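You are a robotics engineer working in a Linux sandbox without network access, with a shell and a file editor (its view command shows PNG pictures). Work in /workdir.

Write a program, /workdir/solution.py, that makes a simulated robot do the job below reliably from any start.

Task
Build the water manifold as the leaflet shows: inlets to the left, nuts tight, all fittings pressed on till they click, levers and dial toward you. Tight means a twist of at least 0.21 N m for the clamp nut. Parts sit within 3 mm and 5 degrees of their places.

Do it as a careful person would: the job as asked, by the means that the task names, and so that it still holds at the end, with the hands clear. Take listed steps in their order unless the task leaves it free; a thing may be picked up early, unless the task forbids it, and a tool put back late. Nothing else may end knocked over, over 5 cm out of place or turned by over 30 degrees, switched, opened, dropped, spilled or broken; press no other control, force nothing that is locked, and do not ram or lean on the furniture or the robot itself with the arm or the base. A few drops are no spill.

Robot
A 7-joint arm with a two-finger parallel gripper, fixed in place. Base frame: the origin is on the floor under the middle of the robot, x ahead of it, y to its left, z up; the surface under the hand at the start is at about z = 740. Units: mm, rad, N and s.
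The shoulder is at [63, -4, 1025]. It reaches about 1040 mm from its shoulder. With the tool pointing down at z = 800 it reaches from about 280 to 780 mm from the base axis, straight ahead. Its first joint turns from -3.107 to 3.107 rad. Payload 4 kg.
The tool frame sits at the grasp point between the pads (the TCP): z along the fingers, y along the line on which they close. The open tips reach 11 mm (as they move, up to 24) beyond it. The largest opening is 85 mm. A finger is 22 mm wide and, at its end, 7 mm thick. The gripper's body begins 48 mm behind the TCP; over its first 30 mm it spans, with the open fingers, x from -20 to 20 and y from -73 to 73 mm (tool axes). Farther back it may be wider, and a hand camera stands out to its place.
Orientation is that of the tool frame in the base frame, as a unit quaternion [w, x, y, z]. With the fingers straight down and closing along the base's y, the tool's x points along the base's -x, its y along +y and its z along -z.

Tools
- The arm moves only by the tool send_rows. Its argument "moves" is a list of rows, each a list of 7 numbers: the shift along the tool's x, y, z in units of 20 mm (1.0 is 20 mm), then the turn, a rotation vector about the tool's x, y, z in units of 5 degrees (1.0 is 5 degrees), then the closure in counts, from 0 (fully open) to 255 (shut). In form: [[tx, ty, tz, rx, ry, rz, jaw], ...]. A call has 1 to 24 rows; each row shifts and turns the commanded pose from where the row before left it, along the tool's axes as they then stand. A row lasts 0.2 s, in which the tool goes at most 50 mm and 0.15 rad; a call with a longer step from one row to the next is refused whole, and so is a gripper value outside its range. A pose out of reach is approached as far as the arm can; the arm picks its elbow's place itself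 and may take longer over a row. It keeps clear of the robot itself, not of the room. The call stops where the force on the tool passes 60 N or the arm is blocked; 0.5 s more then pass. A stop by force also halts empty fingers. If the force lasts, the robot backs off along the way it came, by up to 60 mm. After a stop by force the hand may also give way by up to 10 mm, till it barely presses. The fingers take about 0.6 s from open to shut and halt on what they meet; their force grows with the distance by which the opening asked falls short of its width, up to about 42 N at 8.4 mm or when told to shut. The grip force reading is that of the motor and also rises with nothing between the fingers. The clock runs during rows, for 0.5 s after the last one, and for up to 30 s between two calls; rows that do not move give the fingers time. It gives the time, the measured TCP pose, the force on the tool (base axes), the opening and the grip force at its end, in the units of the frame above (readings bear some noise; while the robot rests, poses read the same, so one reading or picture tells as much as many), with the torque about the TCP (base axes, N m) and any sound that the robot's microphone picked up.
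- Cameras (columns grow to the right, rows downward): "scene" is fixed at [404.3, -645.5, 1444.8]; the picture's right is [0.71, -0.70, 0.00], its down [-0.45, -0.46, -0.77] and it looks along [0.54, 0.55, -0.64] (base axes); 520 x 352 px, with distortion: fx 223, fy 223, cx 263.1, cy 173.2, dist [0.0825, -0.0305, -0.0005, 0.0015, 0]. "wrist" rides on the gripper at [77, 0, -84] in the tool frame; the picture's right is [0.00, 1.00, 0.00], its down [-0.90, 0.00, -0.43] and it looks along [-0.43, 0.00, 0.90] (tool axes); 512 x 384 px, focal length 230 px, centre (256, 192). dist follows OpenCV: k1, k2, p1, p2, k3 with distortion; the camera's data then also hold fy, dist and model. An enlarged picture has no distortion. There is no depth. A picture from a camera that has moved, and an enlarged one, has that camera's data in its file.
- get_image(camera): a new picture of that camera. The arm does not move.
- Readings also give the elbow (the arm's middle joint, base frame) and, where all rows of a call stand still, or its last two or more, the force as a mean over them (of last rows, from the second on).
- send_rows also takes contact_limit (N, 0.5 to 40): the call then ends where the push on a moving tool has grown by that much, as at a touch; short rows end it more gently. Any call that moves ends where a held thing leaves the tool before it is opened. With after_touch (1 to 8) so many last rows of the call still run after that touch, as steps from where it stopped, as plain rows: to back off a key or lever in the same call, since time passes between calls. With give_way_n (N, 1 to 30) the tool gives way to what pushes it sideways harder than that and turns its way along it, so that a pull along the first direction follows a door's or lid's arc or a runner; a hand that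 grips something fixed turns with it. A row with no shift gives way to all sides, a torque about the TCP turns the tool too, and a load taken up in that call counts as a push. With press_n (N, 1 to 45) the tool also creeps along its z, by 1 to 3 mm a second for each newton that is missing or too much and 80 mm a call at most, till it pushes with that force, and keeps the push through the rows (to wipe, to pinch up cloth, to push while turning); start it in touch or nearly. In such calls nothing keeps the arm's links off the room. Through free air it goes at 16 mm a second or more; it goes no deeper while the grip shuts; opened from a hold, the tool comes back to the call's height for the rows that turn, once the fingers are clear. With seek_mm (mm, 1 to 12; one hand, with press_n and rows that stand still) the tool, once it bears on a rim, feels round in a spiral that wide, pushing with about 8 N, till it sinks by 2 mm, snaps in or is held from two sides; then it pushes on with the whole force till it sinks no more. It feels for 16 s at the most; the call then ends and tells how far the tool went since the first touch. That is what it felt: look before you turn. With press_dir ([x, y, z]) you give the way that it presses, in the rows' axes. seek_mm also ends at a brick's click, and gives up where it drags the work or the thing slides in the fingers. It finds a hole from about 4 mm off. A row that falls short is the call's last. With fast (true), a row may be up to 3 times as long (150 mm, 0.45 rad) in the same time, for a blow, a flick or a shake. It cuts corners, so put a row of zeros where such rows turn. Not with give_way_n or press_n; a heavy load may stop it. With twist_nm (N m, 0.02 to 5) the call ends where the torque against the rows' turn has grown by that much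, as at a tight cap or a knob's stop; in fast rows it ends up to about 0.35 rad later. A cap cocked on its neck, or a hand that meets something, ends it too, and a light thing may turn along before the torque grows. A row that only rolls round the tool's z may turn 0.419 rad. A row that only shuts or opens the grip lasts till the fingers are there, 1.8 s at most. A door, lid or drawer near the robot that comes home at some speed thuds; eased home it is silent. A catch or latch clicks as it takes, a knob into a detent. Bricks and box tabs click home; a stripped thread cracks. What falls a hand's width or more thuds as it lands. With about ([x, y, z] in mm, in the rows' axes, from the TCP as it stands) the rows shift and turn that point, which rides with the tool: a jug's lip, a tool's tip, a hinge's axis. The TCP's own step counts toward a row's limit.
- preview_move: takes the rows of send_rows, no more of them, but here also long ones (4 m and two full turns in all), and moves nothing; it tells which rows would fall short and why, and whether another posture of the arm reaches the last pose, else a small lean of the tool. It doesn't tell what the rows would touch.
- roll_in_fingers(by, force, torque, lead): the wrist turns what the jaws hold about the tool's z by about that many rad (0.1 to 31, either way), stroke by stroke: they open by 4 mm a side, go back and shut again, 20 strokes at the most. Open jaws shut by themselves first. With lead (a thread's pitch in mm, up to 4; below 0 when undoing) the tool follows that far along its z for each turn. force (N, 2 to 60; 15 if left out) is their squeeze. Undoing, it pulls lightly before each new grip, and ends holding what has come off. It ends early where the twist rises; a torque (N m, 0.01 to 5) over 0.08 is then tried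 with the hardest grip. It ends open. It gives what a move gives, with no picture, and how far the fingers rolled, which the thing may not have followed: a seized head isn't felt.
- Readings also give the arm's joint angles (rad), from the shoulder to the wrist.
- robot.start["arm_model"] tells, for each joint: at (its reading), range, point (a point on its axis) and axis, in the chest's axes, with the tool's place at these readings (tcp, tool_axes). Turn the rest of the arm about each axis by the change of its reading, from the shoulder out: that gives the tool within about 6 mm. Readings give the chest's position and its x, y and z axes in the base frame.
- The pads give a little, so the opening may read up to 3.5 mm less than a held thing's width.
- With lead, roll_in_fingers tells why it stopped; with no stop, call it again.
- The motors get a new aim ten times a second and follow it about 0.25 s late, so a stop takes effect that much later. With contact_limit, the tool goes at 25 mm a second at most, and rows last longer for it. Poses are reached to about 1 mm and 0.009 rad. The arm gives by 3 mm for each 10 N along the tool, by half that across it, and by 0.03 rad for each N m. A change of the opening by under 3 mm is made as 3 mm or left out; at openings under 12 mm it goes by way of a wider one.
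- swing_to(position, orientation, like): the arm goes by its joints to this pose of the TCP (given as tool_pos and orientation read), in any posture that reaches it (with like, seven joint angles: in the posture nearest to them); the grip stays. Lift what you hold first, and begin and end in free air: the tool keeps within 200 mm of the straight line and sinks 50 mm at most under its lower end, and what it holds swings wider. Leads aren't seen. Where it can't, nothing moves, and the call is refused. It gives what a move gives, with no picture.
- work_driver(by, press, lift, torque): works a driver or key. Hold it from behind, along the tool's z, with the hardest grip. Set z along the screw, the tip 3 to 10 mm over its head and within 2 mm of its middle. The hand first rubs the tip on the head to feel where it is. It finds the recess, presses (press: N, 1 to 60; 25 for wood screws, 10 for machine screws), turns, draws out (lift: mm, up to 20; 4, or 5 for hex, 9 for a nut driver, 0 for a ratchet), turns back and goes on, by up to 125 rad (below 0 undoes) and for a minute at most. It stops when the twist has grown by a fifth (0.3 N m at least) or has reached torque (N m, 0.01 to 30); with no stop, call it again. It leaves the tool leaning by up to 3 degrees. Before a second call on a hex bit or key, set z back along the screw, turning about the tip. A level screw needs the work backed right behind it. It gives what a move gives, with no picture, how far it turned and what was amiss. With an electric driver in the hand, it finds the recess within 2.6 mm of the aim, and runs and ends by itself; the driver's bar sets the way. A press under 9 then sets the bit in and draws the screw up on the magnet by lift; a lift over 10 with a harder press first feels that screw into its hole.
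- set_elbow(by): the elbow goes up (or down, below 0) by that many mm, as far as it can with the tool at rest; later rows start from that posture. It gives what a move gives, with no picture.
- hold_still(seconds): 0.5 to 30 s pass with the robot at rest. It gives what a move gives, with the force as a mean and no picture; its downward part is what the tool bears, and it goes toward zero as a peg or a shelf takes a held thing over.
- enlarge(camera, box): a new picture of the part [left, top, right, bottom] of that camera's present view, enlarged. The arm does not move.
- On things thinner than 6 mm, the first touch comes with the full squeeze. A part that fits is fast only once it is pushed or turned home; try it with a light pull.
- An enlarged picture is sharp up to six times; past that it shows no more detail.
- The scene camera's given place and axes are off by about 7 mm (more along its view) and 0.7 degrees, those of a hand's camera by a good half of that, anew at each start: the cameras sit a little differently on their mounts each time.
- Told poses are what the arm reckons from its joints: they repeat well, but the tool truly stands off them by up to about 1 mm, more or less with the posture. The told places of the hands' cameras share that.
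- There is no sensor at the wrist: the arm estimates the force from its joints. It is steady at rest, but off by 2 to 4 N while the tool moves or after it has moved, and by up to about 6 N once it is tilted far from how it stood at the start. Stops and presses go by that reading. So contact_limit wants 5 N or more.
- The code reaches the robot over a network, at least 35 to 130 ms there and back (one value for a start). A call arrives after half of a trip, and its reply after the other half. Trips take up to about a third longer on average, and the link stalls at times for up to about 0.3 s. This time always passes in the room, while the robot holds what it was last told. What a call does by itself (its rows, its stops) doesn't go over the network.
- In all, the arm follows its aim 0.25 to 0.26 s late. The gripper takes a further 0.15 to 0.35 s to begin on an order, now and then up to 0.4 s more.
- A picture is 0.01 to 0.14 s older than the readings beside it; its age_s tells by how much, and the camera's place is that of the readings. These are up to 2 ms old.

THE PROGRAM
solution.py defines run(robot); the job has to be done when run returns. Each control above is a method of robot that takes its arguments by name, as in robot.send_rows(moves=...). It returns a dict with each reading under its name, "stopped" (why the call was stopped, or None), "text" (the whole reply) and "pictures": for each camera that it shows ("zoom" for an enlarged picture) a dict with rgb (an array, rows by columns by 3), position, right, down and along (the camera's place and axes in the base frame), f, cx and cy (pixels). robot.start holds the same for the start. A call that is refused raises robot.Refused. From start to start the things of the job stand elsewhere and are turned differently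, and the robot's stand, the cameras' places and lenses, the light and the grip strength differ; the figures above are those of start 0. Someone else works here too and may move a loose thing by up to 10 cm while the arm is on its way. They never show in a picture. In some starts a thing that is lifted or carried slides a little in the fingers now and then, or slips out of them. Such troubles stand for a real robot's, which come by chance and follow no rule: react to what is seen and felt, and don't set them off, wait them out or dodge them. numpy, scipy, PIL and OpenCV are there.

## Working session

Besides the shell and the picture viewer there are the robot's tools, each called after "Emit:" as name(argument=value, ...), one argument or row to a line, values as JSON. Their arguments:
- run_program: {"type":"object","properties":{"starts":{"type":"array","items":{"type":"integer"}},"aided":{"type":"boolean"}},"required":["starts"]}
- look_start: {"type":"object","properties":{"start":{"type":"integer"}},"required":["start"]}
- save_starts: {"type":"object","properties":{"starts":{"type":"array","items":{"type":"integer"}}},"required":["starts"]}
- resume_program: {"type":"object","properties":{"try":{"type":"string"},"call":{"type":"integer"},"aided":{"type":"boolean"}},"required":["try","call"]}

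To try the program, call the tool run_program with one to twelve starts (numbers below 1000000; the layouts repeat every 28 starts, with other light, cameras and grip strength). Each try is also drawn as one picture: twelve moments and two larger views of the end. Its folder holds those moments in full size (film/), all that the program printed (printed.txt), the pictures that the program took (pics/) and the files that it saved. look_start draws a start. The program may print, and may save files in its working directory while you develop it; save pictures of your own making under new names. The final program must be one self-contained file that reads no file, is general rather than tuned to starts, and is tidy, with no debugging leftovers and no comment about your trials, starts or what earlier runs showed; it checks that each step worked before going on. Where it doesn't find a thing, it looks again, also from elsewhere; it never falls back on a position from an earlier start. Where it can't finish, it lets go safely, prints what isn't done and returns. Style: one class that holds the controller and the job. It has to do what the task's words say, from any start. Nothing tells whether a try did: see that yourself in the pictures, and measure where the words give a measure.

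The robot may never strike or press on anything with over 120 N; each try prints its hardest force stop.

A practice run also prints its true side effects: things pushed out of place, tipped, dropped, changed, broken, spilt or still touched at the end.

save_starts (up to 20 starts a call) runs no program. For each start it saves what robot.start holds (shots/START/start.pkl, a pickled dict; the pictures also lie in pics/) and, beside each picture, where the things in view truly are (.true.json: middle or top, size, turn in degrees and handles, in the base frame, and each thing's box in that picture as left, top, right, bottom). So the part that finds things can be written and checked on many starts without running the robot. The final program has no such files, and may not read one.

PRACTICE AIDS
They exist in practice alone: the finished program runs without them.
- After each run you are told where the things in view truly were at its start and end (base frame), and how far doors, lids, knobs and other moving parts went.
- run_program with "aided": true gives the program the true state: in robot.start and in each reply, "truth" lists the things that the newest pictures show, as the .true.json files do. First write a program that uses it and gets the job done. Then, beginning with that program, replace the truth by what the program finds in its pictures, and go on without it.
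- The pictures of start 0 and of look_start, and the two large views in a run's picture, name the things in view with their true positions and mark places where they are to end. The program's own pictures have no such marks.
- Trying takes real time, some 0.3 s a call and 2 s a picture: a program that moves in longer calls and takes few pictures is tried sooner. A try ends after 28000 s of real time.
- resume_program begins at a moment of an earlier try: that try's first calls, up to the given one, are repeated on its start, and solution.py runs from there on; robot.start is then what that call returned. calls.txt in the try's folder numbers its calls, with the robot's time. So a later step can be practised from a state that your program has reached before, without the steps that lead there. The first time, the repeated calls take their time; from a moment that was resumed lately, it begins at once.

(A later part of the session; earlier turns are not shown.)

```bash
cd /workdir; cat dev/geo.py dev/arm.py
```

```text
import heapq
from contextlib import suppress
from functools import lru_cache, partial
from itertools import chain, islice, product
from types import SimpleNamespace as Record

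import cv2
import numpy as np
from numpy.lib.stride_tricks import sliding_window_view
from scipy import ndimage
from scipy.spatial import ConvexHull, cKDTree
from scipy.spatial.transform import Rotation

# ---------------------------------------------------------------- poses (4 x 4, mm and degrees)

X, Y, Z = np.eye(3)


def shift(x=0.0, y=0.0, z=0.0):
    pose = np.eye(4)
    pose[:3, 3] = x, y, z
    return pose


def turn(axis, degrees):
    pose = np.eye(4)
    pose[:3, :3] = cv2.Rodrigues(np.radians(degrees) * np.asarray(axis, float))[0]
    return pose


def twist(six):
    """A small pose from a shift and a rotation vector in degrees."""
    return shift(*six[:3]) @ turn(six[3:], 1.0)


def untwist(pose):
    return np.r_[pose[:3, 3], Rotation.from_matrix(pose[:3, :3]).as_rotvec(degrees=True)]


def inverse(pose):
    back = np.eye(4)
    back[:3, :3] = pose[:3, :3].T
    back[:3, 3] = -pose[:3, 3] @ pose[:3, :3]
    return back


def apply(pose, points):
    return np.asarray(points, float) @ pose[:3, :3].T + pose[:3, 3]


def unit(vectors):
    return vectors / np.maximum(np.linalg.norm(vectors, axis=-1, keepdims=True), 1e-9)


def between(first, last, spacing=25.0):
    """Poses on the straight way from one pose, which is left out, to another that is turned alike."""
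    offset = last[:3, 3] - first[:3, 3]
    return [shift(*(part * offset)) @ last for part in np.linspace(-1, 0, int(np.linalg.norm(offset) / spacing + 1.95))[1:]]


def heading(vector):
    return np.degrees(np.arctan2(vector[1], vector[0]))


def wrap(degrees, period=360.0):
    return (degrees + period / 2) % period - period / 2


# ---------------------------------------------------------------- shapes made of convex solids

# Paint: (log brightness, red-green, blue-yellow) against the table.
PAINTS = dict(none=(0, 0, 0), red=(-0.2, 0.5, -0.25), blue=(-0.2, -0.15, 0.4), brass=(-0.1, 0.13, -0.33),
              copper=(0, 0.3, -0.25), wood=(0.1, 0.07, -0.13), black=(-1.2, 0, 0), hole=(-1.2, 0, 0),
              white=(0.5, 0, 0), paper=(0.5, 0, 0), steel=(0, 0, 0))
PAINT = {name: index for index, name in enumerate(PAINTS)}
TONES = np.array(list(PAINTS.values()))


def prism(paint, section, low, high, taper=1.0, at=None):
    """A convex section drawn along z from low to high, its top scaled by taper."""
    section = np.asarray(section, float)
    ends = [np.c_[section * scale, np.full(len(section), z)] for scale, z in ((1.0, low), (taper, high))]
    corners = np.vstack(ends)
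    return PAINT[paint], corners if at is None else apply(at, corners)


def rod(paint, radius, low, high, taper=1.0, at=None, sides=24):
    angles = np.arange(sides) * 2 * np.pi / sides
    return prism(paint, radius * np.c_[np.cos(angles), np.sin(angles)], low, high, taper, at)


def block(paint, xs, ys, zs, at=None):
    (x0, x1), (y0, y1) = sorted(xs), sorted(ys)
    return prism(paint, [(x0, y0), (x1, y0), (x1, y1), (x0, y1)], *zs, at=at)


def shape(solids):
    """Collects the faces and edges of solids for drawing, ray casting and distances."""
    planes, first, ends, faces, owner = [], [], [], [], []
    for index, (_, corners) in enumerate(solids):
        n, base = len(corners) // 2, len(planes)
        low, high = corners[:n], corners[n:]
        up = np.cross(low[1] - low[0], low[2] - low[1])
        normals = unit(np.vstack([np.cross(np.roll(low, -1, 0) - low, high - low), up, up]))
        anchors = np.vstack([low, low[0], high[0]])
        normals *= np.sign(np.sum(normals * (anchors - corners.mean(0)), 1))[:, None]
        first.append(base)
        planes.extend(np.c_[normals, -np.sum(normals * anchors, 1)])
        for i in range(n):
            j = (i + 1) % n
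            ends += [(low[i], low[j]), (high[i], high[j]), (low[j], high[j])]
            faces += [(base + i, base + n), (base + i, base + n + 1), (base + i, base + j)]
            owner += [index] * 3
    planes, faces = np.array(planes), np.array(faces)
    sharp = np.sum(planes[faces[:, 0], :3] * planes[faces[:, 1], :3], 1) < 0.75
    corners = np.vstack([c for _, c in solids])
    middle = (corners.min(0) + corners.max(0)) / 2
    return Record(solids=solids, paints=np.array([p for p, _ in solids]), planes=planes, first=np.array(first),
                  ends=np.array(ends), faces=faces, owner=np.array(owner), sharp=sharp, corners=corners,
                  middle=middle, radius=np.linalg.norm(corners - middle, axis=1).max())


def cast(form, eye, rays):
    """The solid that each ray meets first (-1: none), and how many ray lengths away."""
    slope = rays @ form.planes[:, :3].T
    slope[np.abs(slope) < 1e-9] = 1e-9
    cross = -(form.planes[:, :3] @ eye + form.planes[:, 3]) / slope
    enter = np.maximum.reduceat(np.where(slope < 0, cross, -np.inf), form.first, axis=1)
    leave = np.minimum.reduceat(np.where(slope > 0, cross, np.inf), form.first, axis=1)
    enter[(enter > leave) | (enter < 0)] = np.inf
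    depth = enter.min(1)
    return np.where(np.isfinite(depth), enter.argmin(1), -1), depth


def distance(form, points):
    """A lower bound of each point's distance from a shape, below 0 inside it."""
    heights = points @ form.planes[:, :3].T + form.planes[:, 3]
    return np.maximum.reduceat(heights, form.first, axis=1).min(1)


# ---------------------------------------------------------------- pictures

def project(view, points):
    """Pixels of points that are given in the camera's frame."""
    return view.f * points[..., :2] / np.maximum(points[..., 2:], 1.0) + view.centre


def rays_of(view, pixels):
    return np.concatenate([(pixels - view.centre) / view.f, np.ones(pixels.shape[:-1] + (1,))], -1)


def sample(image, pixels):
    pixels = pixels.astype(np.float32)
    return cv2.remap(image, pixels[..., 0], pixels[..., 1], cv2.INTER_LINEAR, borderMode=cv2.BORDER_REPLICATE)


def shown(view, points):
    """Which points of the camera's frame lie in the picture and beside the fingers."""
    pixels = np.clip(project(view, points), 0, view.size - 1).astype(int)
    return (points[..., 2] > 20) & (view.clear[pixels[..., 1], pixels[..., 0]] > 0)


def tones_of(rgb, grey):
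    """Brightness and two colour differences, with the table's grey as zero."""
    r, g, b = np.moveaxis(cv2.GaussianBlur(rgb.astype(np.float32), (0, 0), 0.7) / grey.astype(np.float32), -1, 0)
    total = r + g + b + 0.3
    return np.dstack([np.log(total / 3.3), (r - g) / total, (b - (r + g) / 2) / total])


def outline(form, seen_at, view, hiders=(), most=450):
    """Points on a shape's visible edges, with their normals in the picture and the paints on both sides."""
    back = inverse(seen_at)
    eye = back[:3, 3]
    facing = (form.planes[:, :3] @ eye + form.planes[:, 3] > 0)[form.faces]
    edges = np.flatnonzero((facing[:, 0] != facing[:, 1]) | (facing.all(1) & form.sharp))
    ends = project(view, apply(seen_at, form.ends[edges]))
    lengths = np.minimum(np.linalg.norm(ends[:, 1] - ends[:, 0], axis=1), 2000.0) + 1e-6
    marks = np.arange(0.5, lengths.sum(), max(2.0, lengths.sum() / (4 * most)))
    which = np.searchsorted(np.cumsum(lengths), marks)
    share = 1 - (np.cumsum(lengths)[which] - marks) / lengths[which]
    edge = edges[which]
    points = form.ends[edge, 0] + share[:, None] * (form.ends[edge, 1] - form.ends[edge, 0])
    local = apply(seen_at, points)
    pixels = project(view, local)
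    normals = unit(ends[which, 1] - ends[which, 0])[:, ::-1] * (1, -1)
    keep = np.flatnonzero(shown(view, local))
    keep = keep[::len(keep) // (2 * most) + 1]
    for other, other_at in ((form, seen_at), *hiders):
        other_back = inverse(other_at)
        slack = 1 - 0.7 / local[keep, 2] if other is form else 1 - 3.0 / local[keep, 2]
        keep = keep[cast(other, other_back[:3, 3], local[keep] @ other_back[:3, :3].T)[1] > slack]
    sides = [cast(form, eye, rays_of(view, pixels[keep] + s * normals[keep]) @ back[:3, :3].T)[0] for s in (-1.2, 1.2)]
    paints = np.where(np.array(sides) < 0, PAINT["none"], form.paints[np.array(sides)]).T
    crease = facing[edge[keep]].all(1) & (sides[0] == sides[1]) & (sides[0] == form.owner[edge[keep]])
    useful = (paints[:, 0] != paints[:, 1]) | (crease & ~TONES[paints[:, 0], 1:].any(1))
    keep = keep[useful]
    return Record(points=points[keep], pixels=pixels[keep], normals=normals[keep], paints=paints[useful],
                  scale=view.f / local[keep, 2], crease=crease[useful])


def find_edges(line, view, reach):
    """Looks across each outline point, up to reach mm, for the step that its two paints should make."""
    span = np.maximum(reach * line.scale, 2.5)
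    steps = np.arange(-np.ceil(span.max()) - 2, np.ceil(span.max()) + 2.1, 0.5)
    across = line.pixels[:, None] + steps[:, None] * line.normals[:, None]
    along = line.normals[:, None, ::-1] * (1, -1)
    profile = sum(sample(view.tones, across + k * along) for k in (-1.2, 0, 1.2)) / 3
    slope, steps = profile[:, 4:] - profile[:, :-4], steps[2:-2]
    step = TONES[line.paints[:, 1]] - TONES[line.paints[:, 0]]
    coloured = np.linalg.norm(step[:, 1:], axis=1) > 0.1
    dark = (TONES[line.paints, 0] < -1).sum(1) == 1
    step[:, 0] *= np.where(coloured & ~dark, 0.0, 0.3)
    strength = np.einsum("nsc,nc->ns", slope * (0.3, 1, 1), unit(step))
    plain = ~coloured & ~dark
    strength[plain] = np.linalg.norm(slope[plain] * (0.4, 1, 1), axis=2)
    rated = np.sqrt(np.maximum(strength, 0)) * np.exp(-0.35 * (steps / span[:, None]) ** 2)
    peak = (strength[:, 1:-1] >= strength[:, :-2]) & (strength[:, 1:-1] >= strength[:, 2:])
    rated = np.where(peak & (np.abs(steps[1:-1]) <= span[:, None]), rated[:, 1:-1], 0)
    rows, best = np.arange(len(rated)), rated.argmax(1) + 1
    before, top, after = (strength[rows, best + k] for k in (-1, 0, 1))
    offset = steps[best] + 0.25 * np.clip((after - before) / np.maximum(2 * top - before - after, 1e-6), -1, 1)
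    weight = np.clip((top - 0.012) / 0.04, 0, 1) * (rated.max(1) > 0) * np.where(line.crease, 0.5, 1)
    return offset, weight


def align(sights, values, spread, reaches=(5, 3, 1.5, 1)):
    """Adjusts values, which are expected within a spread of zero, till shapes' edges lie on the pictures' edges.

    Each sight is (shape, view, function from the values to the shape's pose in the camera, hiders).
    Gives the values and the share of the outline that was found.
    """
    values, found = np.array(values, float), 0.0
    stiffness = np.diag(1.0 / np.asarray(spread, float) ** 2)
    for reach in reaches:
        slopes, misses, weights, scales, worth = [], [], [], [], []
        for form, view, placed, hiders in sights:
            line = outline(form, placed(values), view, hiders)
            if len(line.points) < 5:
                continue
            offset, weight = find_edges(line, view, reach)
            moved = [project(view, apply(placed(values + 0.01 * d), line.points)) for d in np.eye(len(values))]
            slopes.append(np.sum((np.array(moved) - line.pixels) * line.normals, 2).T / 0.01)
            misses.append(offset)
            weights.append(weight)
            scales.append(line.scale)
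            worth.append(np.where(line.crease, 0.3, 1))
        if not slopes:
            return values, 0.0
        slope, miss, weight, scale, worth = map(np.concatenate, (slopes, misses, weights, scales, worth))
        change = np.zeros(len(values))
        for width in np.geomspace(reach, 0.3 * reach, 6):
            trust = 0.1 * weight / (1 + ((miss - slope @ change) / np.maximum(width * scale, 0.7)) ** 2) ** 2
            change = np.linalg.solve(slope.T * trust @ slope + stiffness, slope.T @ (trust * miss) - stiffness @ values)
        values = values + change
        near = np.abs(miss - slope @ change) < np.maximum(0.7 * scale, 1.0)
        found = float(np.average(near & (weight > 0.1), weights=worth))
    return values, found


# ---------------------------------------------------------------- the arm

def pose_of(position, orientation):
    pose = shift(*position)
    pose[:3, :3] = Rotation.from_quat(np.roll(orientation, -1)).as_matrix()
    return pose


def hand_at(point, yaw, lean=0.0):
    """The tool pointing down, camera toward yaw, its fingers leaning toward the camera's side."""
    return shift(*point) @ turn(Z, yaw) @ turn(X, 180) @ turn(Y, lean)


def fingertip(opening):
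    """How far the fingertips stand beyond the TCP."""
    return np.sqrt(57.5 ** 2 - (opening / 2 - 5.5) ** 2) - 33


def arm_of(start):
    model = start["arm_model"]
    chest = shift(*start["chest position"])
    chest[:3, :3] = np.array(start["chest axes"]).T
    arm = Record(at=np.array(model["at"]), points=apply(chest, model["point"]),
                 axes=unit(np.array(model["axis"]) @ chest[:3, :3].T),
                 tool=pose_of(start["tool_pos"], start["orientation"]))
    arm.upper, arm.fore = (np.linalg.norm(arm.points[i + 2] - arm.points[i]) for i in (1, 3))
    arm.wrist = apply(inverse(arm.tool), arm.points[5])
    return arm


def forward(arm, joints):
    """The tool's pose, and a point and the axis of each joint."""
    moved, points, axes = np.eye(4), [], []
    for point, axis, angle in zip(arm.points, arm.axes, np.degrees(joints - arm.at)):
        points.append(apply(moved, point))
        axes.append(moved[:3, :3] @ axis)
        moved = moved @ turn(axis, angle)
        moved[:3, 3] = points[-1] - moved[:3, :3] @ point
    return moved @ arm.tool, np.array(points), np.array(axes)


def slack(joints):
    """How far a posture is from the nearest end of the joints' working ranges, in rad."""
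    return min(np.min(joints - (-3.0, -2.2, -1, 0.15, -2.2, 0.05, -3.0)),
               np.min((3.0, 2.2, 1, 2.53, 2.2, 2.04, 3.0) - joints))


def joints_for(arm, pose):
    """The elbow-up posture for a pose of the tool, or None where it is out of reach."""
    wrist = apply(pose, arm.wrist)
    aim = wrist - (*arm.points[0, :2], arm.points[1, 2])
    if np.linalg.norm(aim) > arm.upper + arm.fore - 5:
        return None
    for _ in range(3):
        bend = np.arccos(np.clip((aim @ aim - arm.upper ** 2 - arm.fore ** 2) / (2 * arm.upper * arm.fore), -1, 1))
        pitch = np.arctan2(np.hypot(*aim[:2]), aim[2]) - np.arctan2(arm.fore * np.sin(bend),
                                                                   arm.upper + arm.fore * np.cos(bend))
        joints = np.array([np.arctan2(aim[1], aim[0]), pitch, 0, bend, 0, 0, 0])
        straight, points, axes = forward(arm, joints)
        aim = aim + wrist - points[5]
    basis = np.array([np.cross(axes[5], axes[4]), axes[5], axes[4]])
    m = basis @ pose[:3, :3] @ straight[:3, :3].T @ basis.T
    joints[4:] = (np.arctan2(m[1, 2], m[0, 2]), np.arccos(np.clip(m[2, 2], -1, 1)),
                  np.arctan2(m[2, 1], -m[2, 0]) * np.sign(axes[4] @ axes[6]))
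    return joints if slack(joints) > 0 else None
```

```bash
cd /workdir; cat dev/parts.py dev/find.py
```

```text
# ---------------------------------------------------------------- the things of the job

PITCH = 44.0            # between the spigots of a bar
SPIGOT_TOP = 45.0       # over the underside of a bar
SOCKET_DEPTH = 16.0     # of a fitting that has clicked home
BOARD_HALF = (75, 180)
BOARD_TOP = 10.0        # this and the next four: over the table
SADDLE_FLOOR = 23.8
POST_TOP = 45.5
STRAP_SEAT = 49.8
STUD_TOP = 75.0
UPRIGHT = np.eye(4)


def board_solids():
    solids = [block("wood", (-75, 75), (-180, 180), (0, BOARD_TOP))]
    for side in (1, -1):
        at, wide = shift(0, 150 * side), (-10, 10)
        upright = at @ turn(X, 90)
        middle = [(-26, 23.3), (26, 23.3), (26, 42), (24, POST_TOP), (-24, POST_TOP), (-26, 42)]
        solids += [block("black", (-70, 70), wide, (BOARD_TOP, 23.3), at), prism("black", middle, *wide, at=upright),
                   rod("steel", 4, POST_TOP, STUD_TOP, at=at)]
        for end in (1, -1):
            post = np.array([(54, 23.3), (70, 23.3), (70, POST_TOP), (56, POST_TOP), (54, 42)]) * (end, 1)
            solids += [prism("black", post, *wide, at=upright),
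                       rod("steel", 2.8, POST_TOP, 58.5, at=at @ shift(62 * end), sides=16),
                       rod("steel", 3.6, BOARD_TOP, 10.8, at=shift(66 * end, 171 * side), sides=16)]
    return solids


def spigot_at(index):
    """The top of a bar's spigot, counted from the inlet."""
    return shift(0, (2.5 - index) * PITCH, SPIGOT_TOP)


def bar_solids(colour):
    inlet = shift(0, 0, 13) @ turn(X, -90)
    solids = [block(colour, (-12.5, 12.5), (-168, 168), (0, 25.6)), rod("brass", 11.4, 168, 176, at=inlet, sides=6),
              rod("brass", 8.7, 176, 194, at=inlet)]
    solids += [block(colour, (-16, 16), (133.3 * end, 138.5 * end), (0.5, 25.5)) for end in (1, -1)]
    for at in map(spigot_at, range(6)):
        solids += [rod("red" if colour == "red" else "copper", 7.3, -19.4, -1, at=at), rod("copper", 7.3, -1, 0, 0.87, at),
                   rod("black", 5.5, 0, 0.1, at=at)]
    return solids


def valve_solids(colour):
    return [rod(colour, 12.5, 0, 15.8), rod("brass", 12.5, 15.8, 18.8), rod(colour, 12.5, 18.8, 35.7),
            rod(colour, 12.5, 35.7, 38, 0.83), rod(colour, 5, 38, 41), rod("brass", 6.4, 41, 53),
            rod("brass", 6.4, 53, 58, 0.85), rod("brass", 4.2, 11, 18.8, at=shift(0, 0, 29) @ turn(Y, -90)),
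            block(colour, (-24.6, -18.8), (-4.3, 4.3), (17.7, 40.1))]


def gauge_solids():
    dial = shift(0, 0, 47) @ turn(Y, -90)
    return [rod("black", 12.4, 0, 21), rod("brass", 6, 21, 28, sides=6), rod("black", 20, -8.7, 8.7, at=dial),
            rod("white", 17, 8.7, 8.75, at=dial)]


def strap_solids():
    holes = [rod("hole", radius, 10, 10.05, at=shift(x)) for x, radius in ((0, 4.7), (62, 3.6), (-62, 3.6))]
    return [block("steel", (-72, 72), (-11, 11), (0, 10))] + holes


def nut_solids():
    section = [turn(Z, 60 * k)[:2, :2] @ (14.3, side) for k in range(6) for side in (-6, 6)]
    return [prism("black", section, 0, 18)]


def cap_solids():
    return [rod("white", 12.5, 0, 23.7), rod("white", 12.5, 23.7, 26, 0.84), rod("hole", 7.5, -0.05, 0)]


def leaflet_solids():
    return [block("paper", (0, 3), (-210, 210), (0, 297), at=turn(Y, 24))]


def cloud_of(form, spacing):
    """Points that cover a shape: its edges, and its faces as seen from the six sides."""
    lengths = np.linalg.norm(form.ends[:, 1] - form.ends[:, 0], axis=1)
    points = [np.linspace(*ends, int(length / spacing) + 2) for ends, length in zip(form.ends, lengths)]
    low, high = form.corners.min(0), form.corners.max(0)
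    for axis in range(3):
        lines = [np.arange(low[k], high[k], spacing) if k != axis else [form.middle[k]] for k in range(3)]
        sheet = np.stack(np.meshgrid(*lines), -1).reshape(-1, 3)
        for eye in form.middle + 1e4 * np.outer((1, -1), np.eye(3)[axis]):
            hit, depth = cast(form, eye, sheet - eye)
            points.append(eye + (sheet - eye)[hit >= 0] * depth[hit >= 0, None])
    points = np.vstack(points)
    return points[np.unique(np.round(points / (0.7 * spacing)), axis=0, return_index=True)[1]]


def pinch(centre, axis, width, depths, around=False, final=False, cost=0.0):
    """A place for the pads. They close along the axis, or anywhere around it. depths: how far the tips go past the
    centre, at least and at most. A final pinch is one by which the thing can be put in."""
    return Record(centre=centre, axis=axis, width=width, depths=depths, around=around, final=final, cost=cost)


def lying(height, middle, pitch, roll):
    """A fitting on its side, its top toward x."""
    return shift(0, 0, height) @ turn(Y, pitch) @ turn(Z, roll) @ shift(0, 0, -middle)


def kind_of(name, solids, keys, pinches=(), usual=(UPRIGHT,), upset=(), period=360, count=1, spacing=3.0, berth=0.0):
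    """keys weigh the paints that give a thing away; usual and upset are the ways in which it rests as laid out and
    after a fall; berth is the extra room that the hand leaves it."""
    form = shape(solids)
    return Record(name=name, form=form, keys=keys, pinches=pinches, usual=usual, rests=[*usual, *upset], period=period,
                  count=count, cloud=cloud_of(form, spacing), berth=berth, long=form.radius > 60)


def bar_kind(colour):
    pinches = [pinch((0, y, 13), X, 25.5, (-3, depth), final=True, cost=abs(y) / 8 + (9 - depth) / 6)
               for y in (0, 25, -25) for depth in (9, 4, -1)]
    pinches += [pinch((0, y, 39.5), Y, 14.6, (2, 6), cost=5) for y in (PITCH / 2, -PITCH / 2)]
    return kind_of(f"{colour} bar", bar_solids(colour), {colour: 0.55, "brass": 0.15}, pinches,
                   upset=[lying(16, 13, 90, roll) for roll in (0, 180)])


def valve_kind(colour, count):
    pinches = [pinch((0, 0, 50), Z, 13, (10.5, 10.5), around=True, final=True),
               pinch((0, 0, 52.5), Z, 13, (4, 7), around=True), pinch((0, 0, 50), Z, 13, (1, 2), around=True, cost=2),
               pinch((0, 0, 4), Z, 25, (4, 9), around=True, cost=1), pinch((0, 0, 4), Z, 25, (1, 1), around=True, cost=4),
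               pinch((0, 0, 29), Z, 58, (2, 9), cost=-1), pinch((0, 0, 29), Z, 58, (-2, -1), cost=3)]
    usual = [lying(12.5, 29, 90, roll) for roll in (108.5, -108.5)]
    return kind_of(f"{colour} valve", valve_solids(colour), {colour: 0.5, "brass": 0.2}, pinches, usual, [UPRIGHT],
                   count=count)


KINDS = {kind.name: kind for kind in (
    kind_of("board", board_solids(), dict(wood=0.55, black=0.2), period=180, spacing=4.0),
    bar_kind("red"),
    bar_kind("blue"),
    kind_of("leaflet", leaflet_solids(), {}, spacing=12.0, berth=12.0),
    valve_kind("red", 4),
    valve_kind("blue", 5),
    kind_of("gauge", gauge_solids(), dict(black=0.55, brass=0.1), usual=[lying(11.3, 33.5, 94.4, 180)],
            upset=[lying(11.3, 33.5, 94.4, 0), UPRIGHT], pinches=[
        pinch((0, 0, 40), X, 17.4, (17.5, 17.5), final=True), pinch((0, 0, 47), X, 40, (-2, 6), around=True),
        pinch((0, 0, 10), Z, 24.8, (2, 5), around=True, cost=2), pinch((0, 0, 33.5), Z, 67, (-2, 8), cost=2)]),
    kind_of("nut", nut_solids(), dict(black=0.55), period=60, count=2, upset=[lying(15.5, 9, 90, 0)], pinches=[
        pinch((0, 0, 9), Z, 31, (-3, 3), around=True, final=True), pinch((0, 0, 12), Z, 31, (0, 1), around=True, cost=1)]),
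    kind_of("cap", cap_solids(), dict(white=0.4), period=10, count=2,
            upset=[lying(12.5, 13, 90, 0), lying(13, 13, 180, 0)], pinches=[
        pinch((0, 0, 13), Z, 25, (1, 5), around=True, final=True)]),
    kind_of("strap", strap_solids(), dict(hole=0.35), period=180, count=2, pinches=[
        pinch((x, 0, 5), Y, 22, (-7, 3.5), final=True, cost=abs(x) / 10) for x in (0, 20, -20)]),
)}


def step_of(name, base, seat, entry):
    """One part of the build: its seat on the thing that takes it, and how far above the seat the two first meet."""
    return Record(kind=KINDS[name], base=base, seat=seat, entry=entry)


def fittings(name, bar, spigots):
    return [step_of(name, bar, spigot_at(index) @ shift(0, 0, -SOCKET_DEPTH), SOCKET_DEPTH) for index in spigots]


# The leaflet's steps. On the board x points away from the robot and y to its left.
STEPS = [step_of("red bar", "board", shift(40, 0, SADDLE_FLOOR), POST_TOP - SADDLE_FLOOR),
         step_of("blue bar", "board", shift(-40, 0, SADDLE_FLOOR), POST_TOP - SADDLE_FLOOR),
         *(step_of("strap", "board", shift(0, y, STRAP_SEAT), STUD_TOP - STRAP_SEAT) for y in (150, -150)),
         *(step_of("nut", "board", shift(0, y, STRAP_SEAT + 10), STUD_TOP - STRAP_SEAT - 10) for y in (150, -150)),
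         *fittings("red valve", "red bar", (0, 1, 3, 4)),
         *fittings("cap", "red bar", (2, 5)),
         *fittings("blue valve", "blue bar", (0, 1, 2, 4, 5)),
         *fittings("gauge", "blue bar", (3,))]


@lru_cache(maxsize=None)
def hand_form(inner, opening):
    """The room that the hand takes as it comes along its z, with what the pads sweep from the opening down to inner."""
    tip, half, rear = fingertip(opening), opening / 2, -200
    swing = heading((half - 4.9, tip + 32.3)) - heading((37.6, 43.3))
    out, up = (30.6, -83.4) + turn(Z, swing)[:2, :2] @ (31.5, -3.8)
    link = [(half + 2, tip - 6), (half + 7, tip - 6), (half + 30, tip - 46), (half + 32.5, tip - 51), (out + 5, up + 5),
            (out + 7, up), (out + 7, rear), (half + 2, rear)]
    link = np.array(link)[ConvexHull(link).vertices]
    solids = [rod("black", 47, -330, -92, sides=8), block("black", (-62, -20), (-21, 21), (rear, -85)),
              block("black", (20, 104), (-16, 16), (rear, -77)), block("black", (40, 80), (-46, 46), (rear, -138)),
              block("black", (-20, 20), (-half - 20, half + 20), (-92, -48))]
    for side in (1, -1):
        solids += [block("black", (-11, 11), (side * inner / 2, side * (half + 7.3)), (tip - 38, fingertip(inner))),
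                   prism("black", link * (side, 1), -13, 13, at=turn(Z, 90) @ turn(X, 90)),
                   block("black", (-20, 20), (side * (half + 2), side * (half + 16)), (-48, tip - 38))]
    return shape(solids)


def upright(pose):
    return pose[2, 2] > 0.95


def holds_of(kind, pose, lowest, final):
    """The ways in which the hand could take a thing from above, with the fingertips no lower than a height."""
    for grip in kind.pinches:
        if final and not (grip.final and upright(pose)):
            continue
        centre, axis = apply(pose, grip.centre), pose[:3, :3] @ grip.axis
        if grip.around and abs(axis[2]) > 0.9:
            yaws = [(heading(pose[:3, 1]) + 90 + a, 0.5 * abs(np.sin(np.radians(a)))) for a in range(0, 360, 15)]
        elif grip.around or abs(axis[2]) < 0.2:
            yaws = [(heading(axis) + a + (0 if grip.around else 90), 0.0) for a in (0, 180)]
        else:
            continue
        for lean in (0,) if final else (0, 15, -15, 25, -25, 35, -35, 45, 55):
            room = (centre[2] - lowest - 11 * abs(np.sin(np.radians(lean)))) / np.cos(np.radians(lean))
            if room >= grip.depths[0]:
                onward = shift(0, 0, min(room, grip.depths[1]) - fingertip(grip.width))
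                for yaw, askew in yaws:
                    hand = hand_at(centre, yaw, lean) @ onward
                    for spare, cost in ((15, 0.0), (7, 1.0)):
                        yield Record(hand=hand, width=grip.width, opening=min(round(grip.width + spare), 85),
                                     centre=grip.centre, cost=grip.cost + askew + cost)


# ---------------------------------------------------------------- finding things on the table

def likeness(chart, paint):
    """How much each cell of a chart looks like a paint, from 0 to 1."""
    light, colour, cell = chart.tones[..., 0], chart.tones[..., 1:], chart.cell
    strength = np.linalg.norm(colour, axis=2)
    grey = np.clip((0.09 - strength) / 0.04, 0, 1)
    if paint == "black":
        dark = np.clip((-0.4 - light) / 0.3, 0, 1) * np.clip((0.16 - strength) / 0.06, 0, 1)
        wide = cv2.morphologyEx((dark > 0.5).astype(np.uint8), cv2.MORPH_OPEN, np.ones((int(52 / cell),) * 2))
        return dark * (cv2.dilate(wide, np.ones((int(40 / cell),) * 2)) == 0)
    if paint == "hole":
        return np.clip((ndimage.grey_closing(light, int(13 / cell) | 1) - light - 0.15) / 0.3, 0, 1)
    if paint == "paper":
        busy = cv2.blur(np.linalg.norm(chart.edges, axis=2), (int(30 / cell),) * 2)
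        white = cv2.blur(np.clip(light / 0.12, 0, 1) * grey, (int(30 / cell),) * 2)
        return np.clip((busy - 0.15) / 0.15, 0, 1) * np.clip(white / 0.3, 0, 1)
    if paint == "white":
        coarse = cv2.resize(light, None, fx=cell / 8, fy=cell / 8, interpolation=cv2.INTER_AREA)
        around = cv2.resize(ndimage.median_filter(coarse, 9), light.shape[::-1])
        return np.clip((light - around - 0.02) / 0.1, 0, 1) * grey
    wanted = TONES[PAINT[paint], 1:]
    along = colour @ unit(wanted)
    vivid = np.clip(along / np.linalg.norm(wanted) / 0.25 - 0.8, 0, 1)
    return vivid * np.clip((along / (strength + 1e-6) - 0.84) / 0.08, 0, 1)


def grain(tones):
    """Two maps that hold the direction of edges as a doubled angle; faint edges count less."""
    weighed = tones * np.float32((0.5, 1, 1))
    dx, dy = (cv2.Sobel(weighed, cv2.CV_32F, *order, ksize=1, scale=0.5) for order in ((1, 0), (0, 1)))
    xx, yy, xy = (cv2.transform(term, np.ones((1, 3))) for term in (dx * dx, dy * dy, dx * dy))
    total = xx + yy + 0.015 ** 2
    return cv2.merge([(xx - yy) / total, 2 * xy / total])


def chart_of(views, middle, half, cell=2.0):
    """Lays pictures flat on a level rectangle round a point; each cell comes from the one that shows it best."""
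    xs, ys = (np.arange(middle[k] - half[k], middle[k] + half[k], cell) for k in (0, 1))
    points = np.stack(np.meshgrid(xs, ys, [middle[2]]), -1)[:, :, 0]
    cells = points.shape[:2]
    chart = Record(points=points, cell=cell, tones=np.zeros((*cells, 3), np.float32), paints={},
                   edges=np.zeros((*cells, 2), np.float32), source=np.full(cells, -1),
                   eyes=[view.pose[:3, 3] for view in views])
    best = np.zeros(cells)
    for index, view in enumerate(views):
        local = apply(inverse(view.pose), points)
        worth = shown(view, local) * view.f * (view.pose[2, 3] - middle[2]) ** 2 / np.linalg.norm(local, axis=2) ** 3
        better = worth > best
        if better.any():
            blur = 0.4 * cell * np.median(view.f / local[better, 2])
            tones = sample(cv2.GaussianBlur(view.tones, (0, 0), blur), project(view, local))
            chart.tones[better], chart.edges[better] = tones[better], grain(tones)[better]
            best[better], chart.source[better] = worth[better], index
    chart.free = chart.source >= 0
    return chart


def flatten(corners, eye, corner, cell):
    """Where points fall on a chart as seen from an eye, in sixteenths of a cell."""
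    flat = eye[:2] + (corners - eye)[:, :2] * (eye[2] - corner[2]) / np.maximum(eye[2] - corners[:, 2:], 20)
    return np.round((flat - corner[:2]) / cell * 16).astype(np.int32)


def cover(chart, solids, pose):
    """Strikes the cells that a known thing takes up off a chart."""
    for index, eye in enumerate(chart.eyes):
        mask = np.zeros(chart.free.shape, np.uint8)
        for _, corners in solids:
            hull = cv2.convexHull(flatten(apply(pose, corners), eye, chart.points[0, 0], chart.cell))
            cv2.fillConvexPoly(mask, hull, 1, cv2.LINE_8, 4)
        chart.free &= (cv2.dilate(mask, np.ones((5, 5))) == 0) | (chart.source != index)


def sketch(form, pose, eye, corner, size, cell):
    """Paints a shape as a chart would show it from an eye. Gives the paints and their tones."""
    paints, shade = np.zeros((size, size), np.uint8), np.zeros((size, size), np.float32)
    solids = [(paint, apply(pose, corners)) for paint, corners in form.solids]
    solids.sort(key=lambda solid: (round(solid[1][:, 2].mean()), -np.linalg.norm(solid[1].mean(0) - eye)))
    for paint, corners in solids:
        marks = flatten(corners, eye, corner, cell)
        hull = cv2.convexHull(marks)
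        cv2.fillConvexPoly(paints, hull, paint, cv2.LINE_8, 4)
        cv2.fillConvexPoly(shade, hull, -0.3, cv2.LINE_8, 4)
        axis = corners[len(corners) // 2:].mean(0) - corners[:len(corners) // 2].mean(0)
        if axis[2] > 0.95 * np.linalg.norm(axis):
            cv2.fillConvexPoly(shade, marks[len(marks) // 2:], 0.3, cv2.LINE_8, 4)
    tones = TONES.astype(np.float32)[paints]
    tones[..., 0] += shade
    return paints, tones


def template_of(kind, paints, tones, cell):
    """Weights that rate a piece of a chart: the key paints inside and not round them, and edges along the outline."""
    layers, ring = [], np.ones((2 * int(np.ceil(5 / cell)) + 1,) * 2, np.uint8)
    for paint, weight in kind.keys.items():
        inside = (paints == PAINT[paint]).astype(np.uint8)
        around = cv2.dilate(inside, ring) - inside
        layers.append(weight * (inside / max(inside.sum(), 1) - 0.7 * around / max(around.sum(), 1)))
    edges = grain(cv2.GaussianBlur(tones, (0, 0), 0.5))
    edges *= (1 - sum(kind.keys.values())) / max(np.linalg.norm(edges, axis=2).sum(), 1)
    return np.dstack(layers + [edges]).astype(np.float32)


def search(chart, kind, rests, floor, allowed, most):
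    """Allowed places of a chart where a thing seems to rest on a floor in one of some ways: (score, pose)."""
    for paint in kind.keys:
        if paint not in chart.paints:
            chart.paints[paint] = likeness(chart, paint).astype(np.float32)
    thin = max(1, round(kind.form.radius / 45 / chart.cell))
    features = np.dstack([chart.paints[paint] for paint in kind.keys] + [chart.edges]) * chart.free[..., None]
    features = cv2.blur(features, (thin | 1,) * 2)[::thin, ::thin]
    cell, points, source = chart.cell * thin, chart.points[::thin, ::thin], chart.source[::thin, ::thin]
    rim = int((np.linalg.norm(kind.form.corners, axis=1).max() + 12) / cell)
    size, window = 2 * rim + 1, (rim // 2 | 1,) * 2
    pieces = sliding_window_view(np.pad(features, ((rim, rim), (rim, rim), (0, 0))), (size, size, features.shape[2]))

    def templates(poses, at, eye):
        corner = at - (rim * cell, rim * cell, 0)
        drawn = (sketch(kind.form, shift(*at[:2], floor) @ pose, eye, corner, size, cell) for pose in poses)
        return np.array([template_of(kind, paints, tones, cell) for paints, tones in drawn])

    def rate(cells, bank):
        flat, batches = bank.reshape(len(bank), -1).T, np.array_split(cells, len(cells) // 100 + 1)
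        return np.vstack([pieces[batch[:, 0], batch[:, 1]].reshape(len(batch), len(flat)) @ flat for batch in batches])

    step, trials = min(12.0, np.degrees(2 * cell / kind.form.radius)), []
    for rest in rests:
        period = kind.period if abs(rest[2, 2]) > 0.9 else 360
        trials += [turn(Z, yaw) @ rest for yaw in np.linspace(0, period, int(np.ceil(period / step)), endpoint=False)]
    bank = templates(trials, points[0, 0], points[0, 0] + 450 * Z)
    usual = cv2.blur((bank[-1, ..., 0] > 0).astype(np.float32), window)[rim, rim]
    hopeful = allowed[::thin, ::thin] & (source >= 0) & (cv2.blur(features[..., 0], window) > 0.3 * usual)
    cells = np.argwhere(hopeful)
    cells = cells[cells.sum(1) % 2 == 0]
    scores, found = rate(cells, bank), []
    rough = scores.max(1)
    while len(found) < most and np.any(rough > 0.2):
        peak = np.argmax(rough)
        rough[np.linalg.norm(cells - cells[peak], axis=1) < max(22, 0.3 * kind.form.radius) / cell] = 0
        likely, at = [trials[index] for index in np.argsort(-scores[peak])[:14]], tuple(cells[peak])
        near = np.clip(cells[peak] + np.argwhere(np.ones((11, 11))) - 5, 0, np.array(hopeful.shape) - 1)
        exact = rate(near, templates(likely, points[at], chart.eyes[source[at]]))
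        where, which = np.unravel_index(np.argmax(exact), exact.shape)
        found.append((float(exact.max()), shift(*points[tuple(near[where])][:2], floor) @ likely[which]))
    return found


def search_leaflet(chart, floor, allowed):
    """Rough poses of the leaflet: the straight near edge of the largest patch of printed paper."""
    paper = ((likeness(chart, "paper") > 0.5) & chart.free & allowed).astype(np.uint8)
    for operation, width in ((cv2.MORPH_OPEN, 10), (cv2.MORPH_CLOSE, 70), (cv2.MORPH_OPEN, 50)):
        disc = cv2.getStructuringElement(cv2.MORPH_ELLIPSE, (int(width / chart.cell) | 1,) * 2)
        paper = cv2.morphologyEx(paper, operation, disc)
    count, labels, sizes, _ = cv2.connectedComponentsWithStats(paper)
    found = []
    for label in 1 + np.argsort(-sizes[1:count, cv2.CC_STAT_AREA])[:2]:
        points, edges = chart.points[labels == label], []
        for yaw in heading(points.mean(0)) + np.arange(-60, 61):
            depth, along, _ = (points @ turn(Z, yaw)[:3, :3]).T
            for front in np.percentile(depth, (0.5, 2, 5)):
                step = np.sum(np.sign(depth - front) * (np.abs(depth - front) < 14))
                edges.append((step, yaw, front, np.percentile(along[depth < front + 45], (1, 99)).mean()))
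        _, yaw, front, along = max(edges)
        share = len(points) / sizes[1:count, cv2.CC_STAT_AREA].max()
        score = 0.7 * min(1.0, max(edges)[0] * chart.cell ** 2 / (14 * 380)) * share ** 0.25
        if score > 0.3:
            found += [(score, turn(Z, yaw) @ shift(front + 4, along + aside, floor)) for aside in range(-72, 73, 18)]
    return found
```

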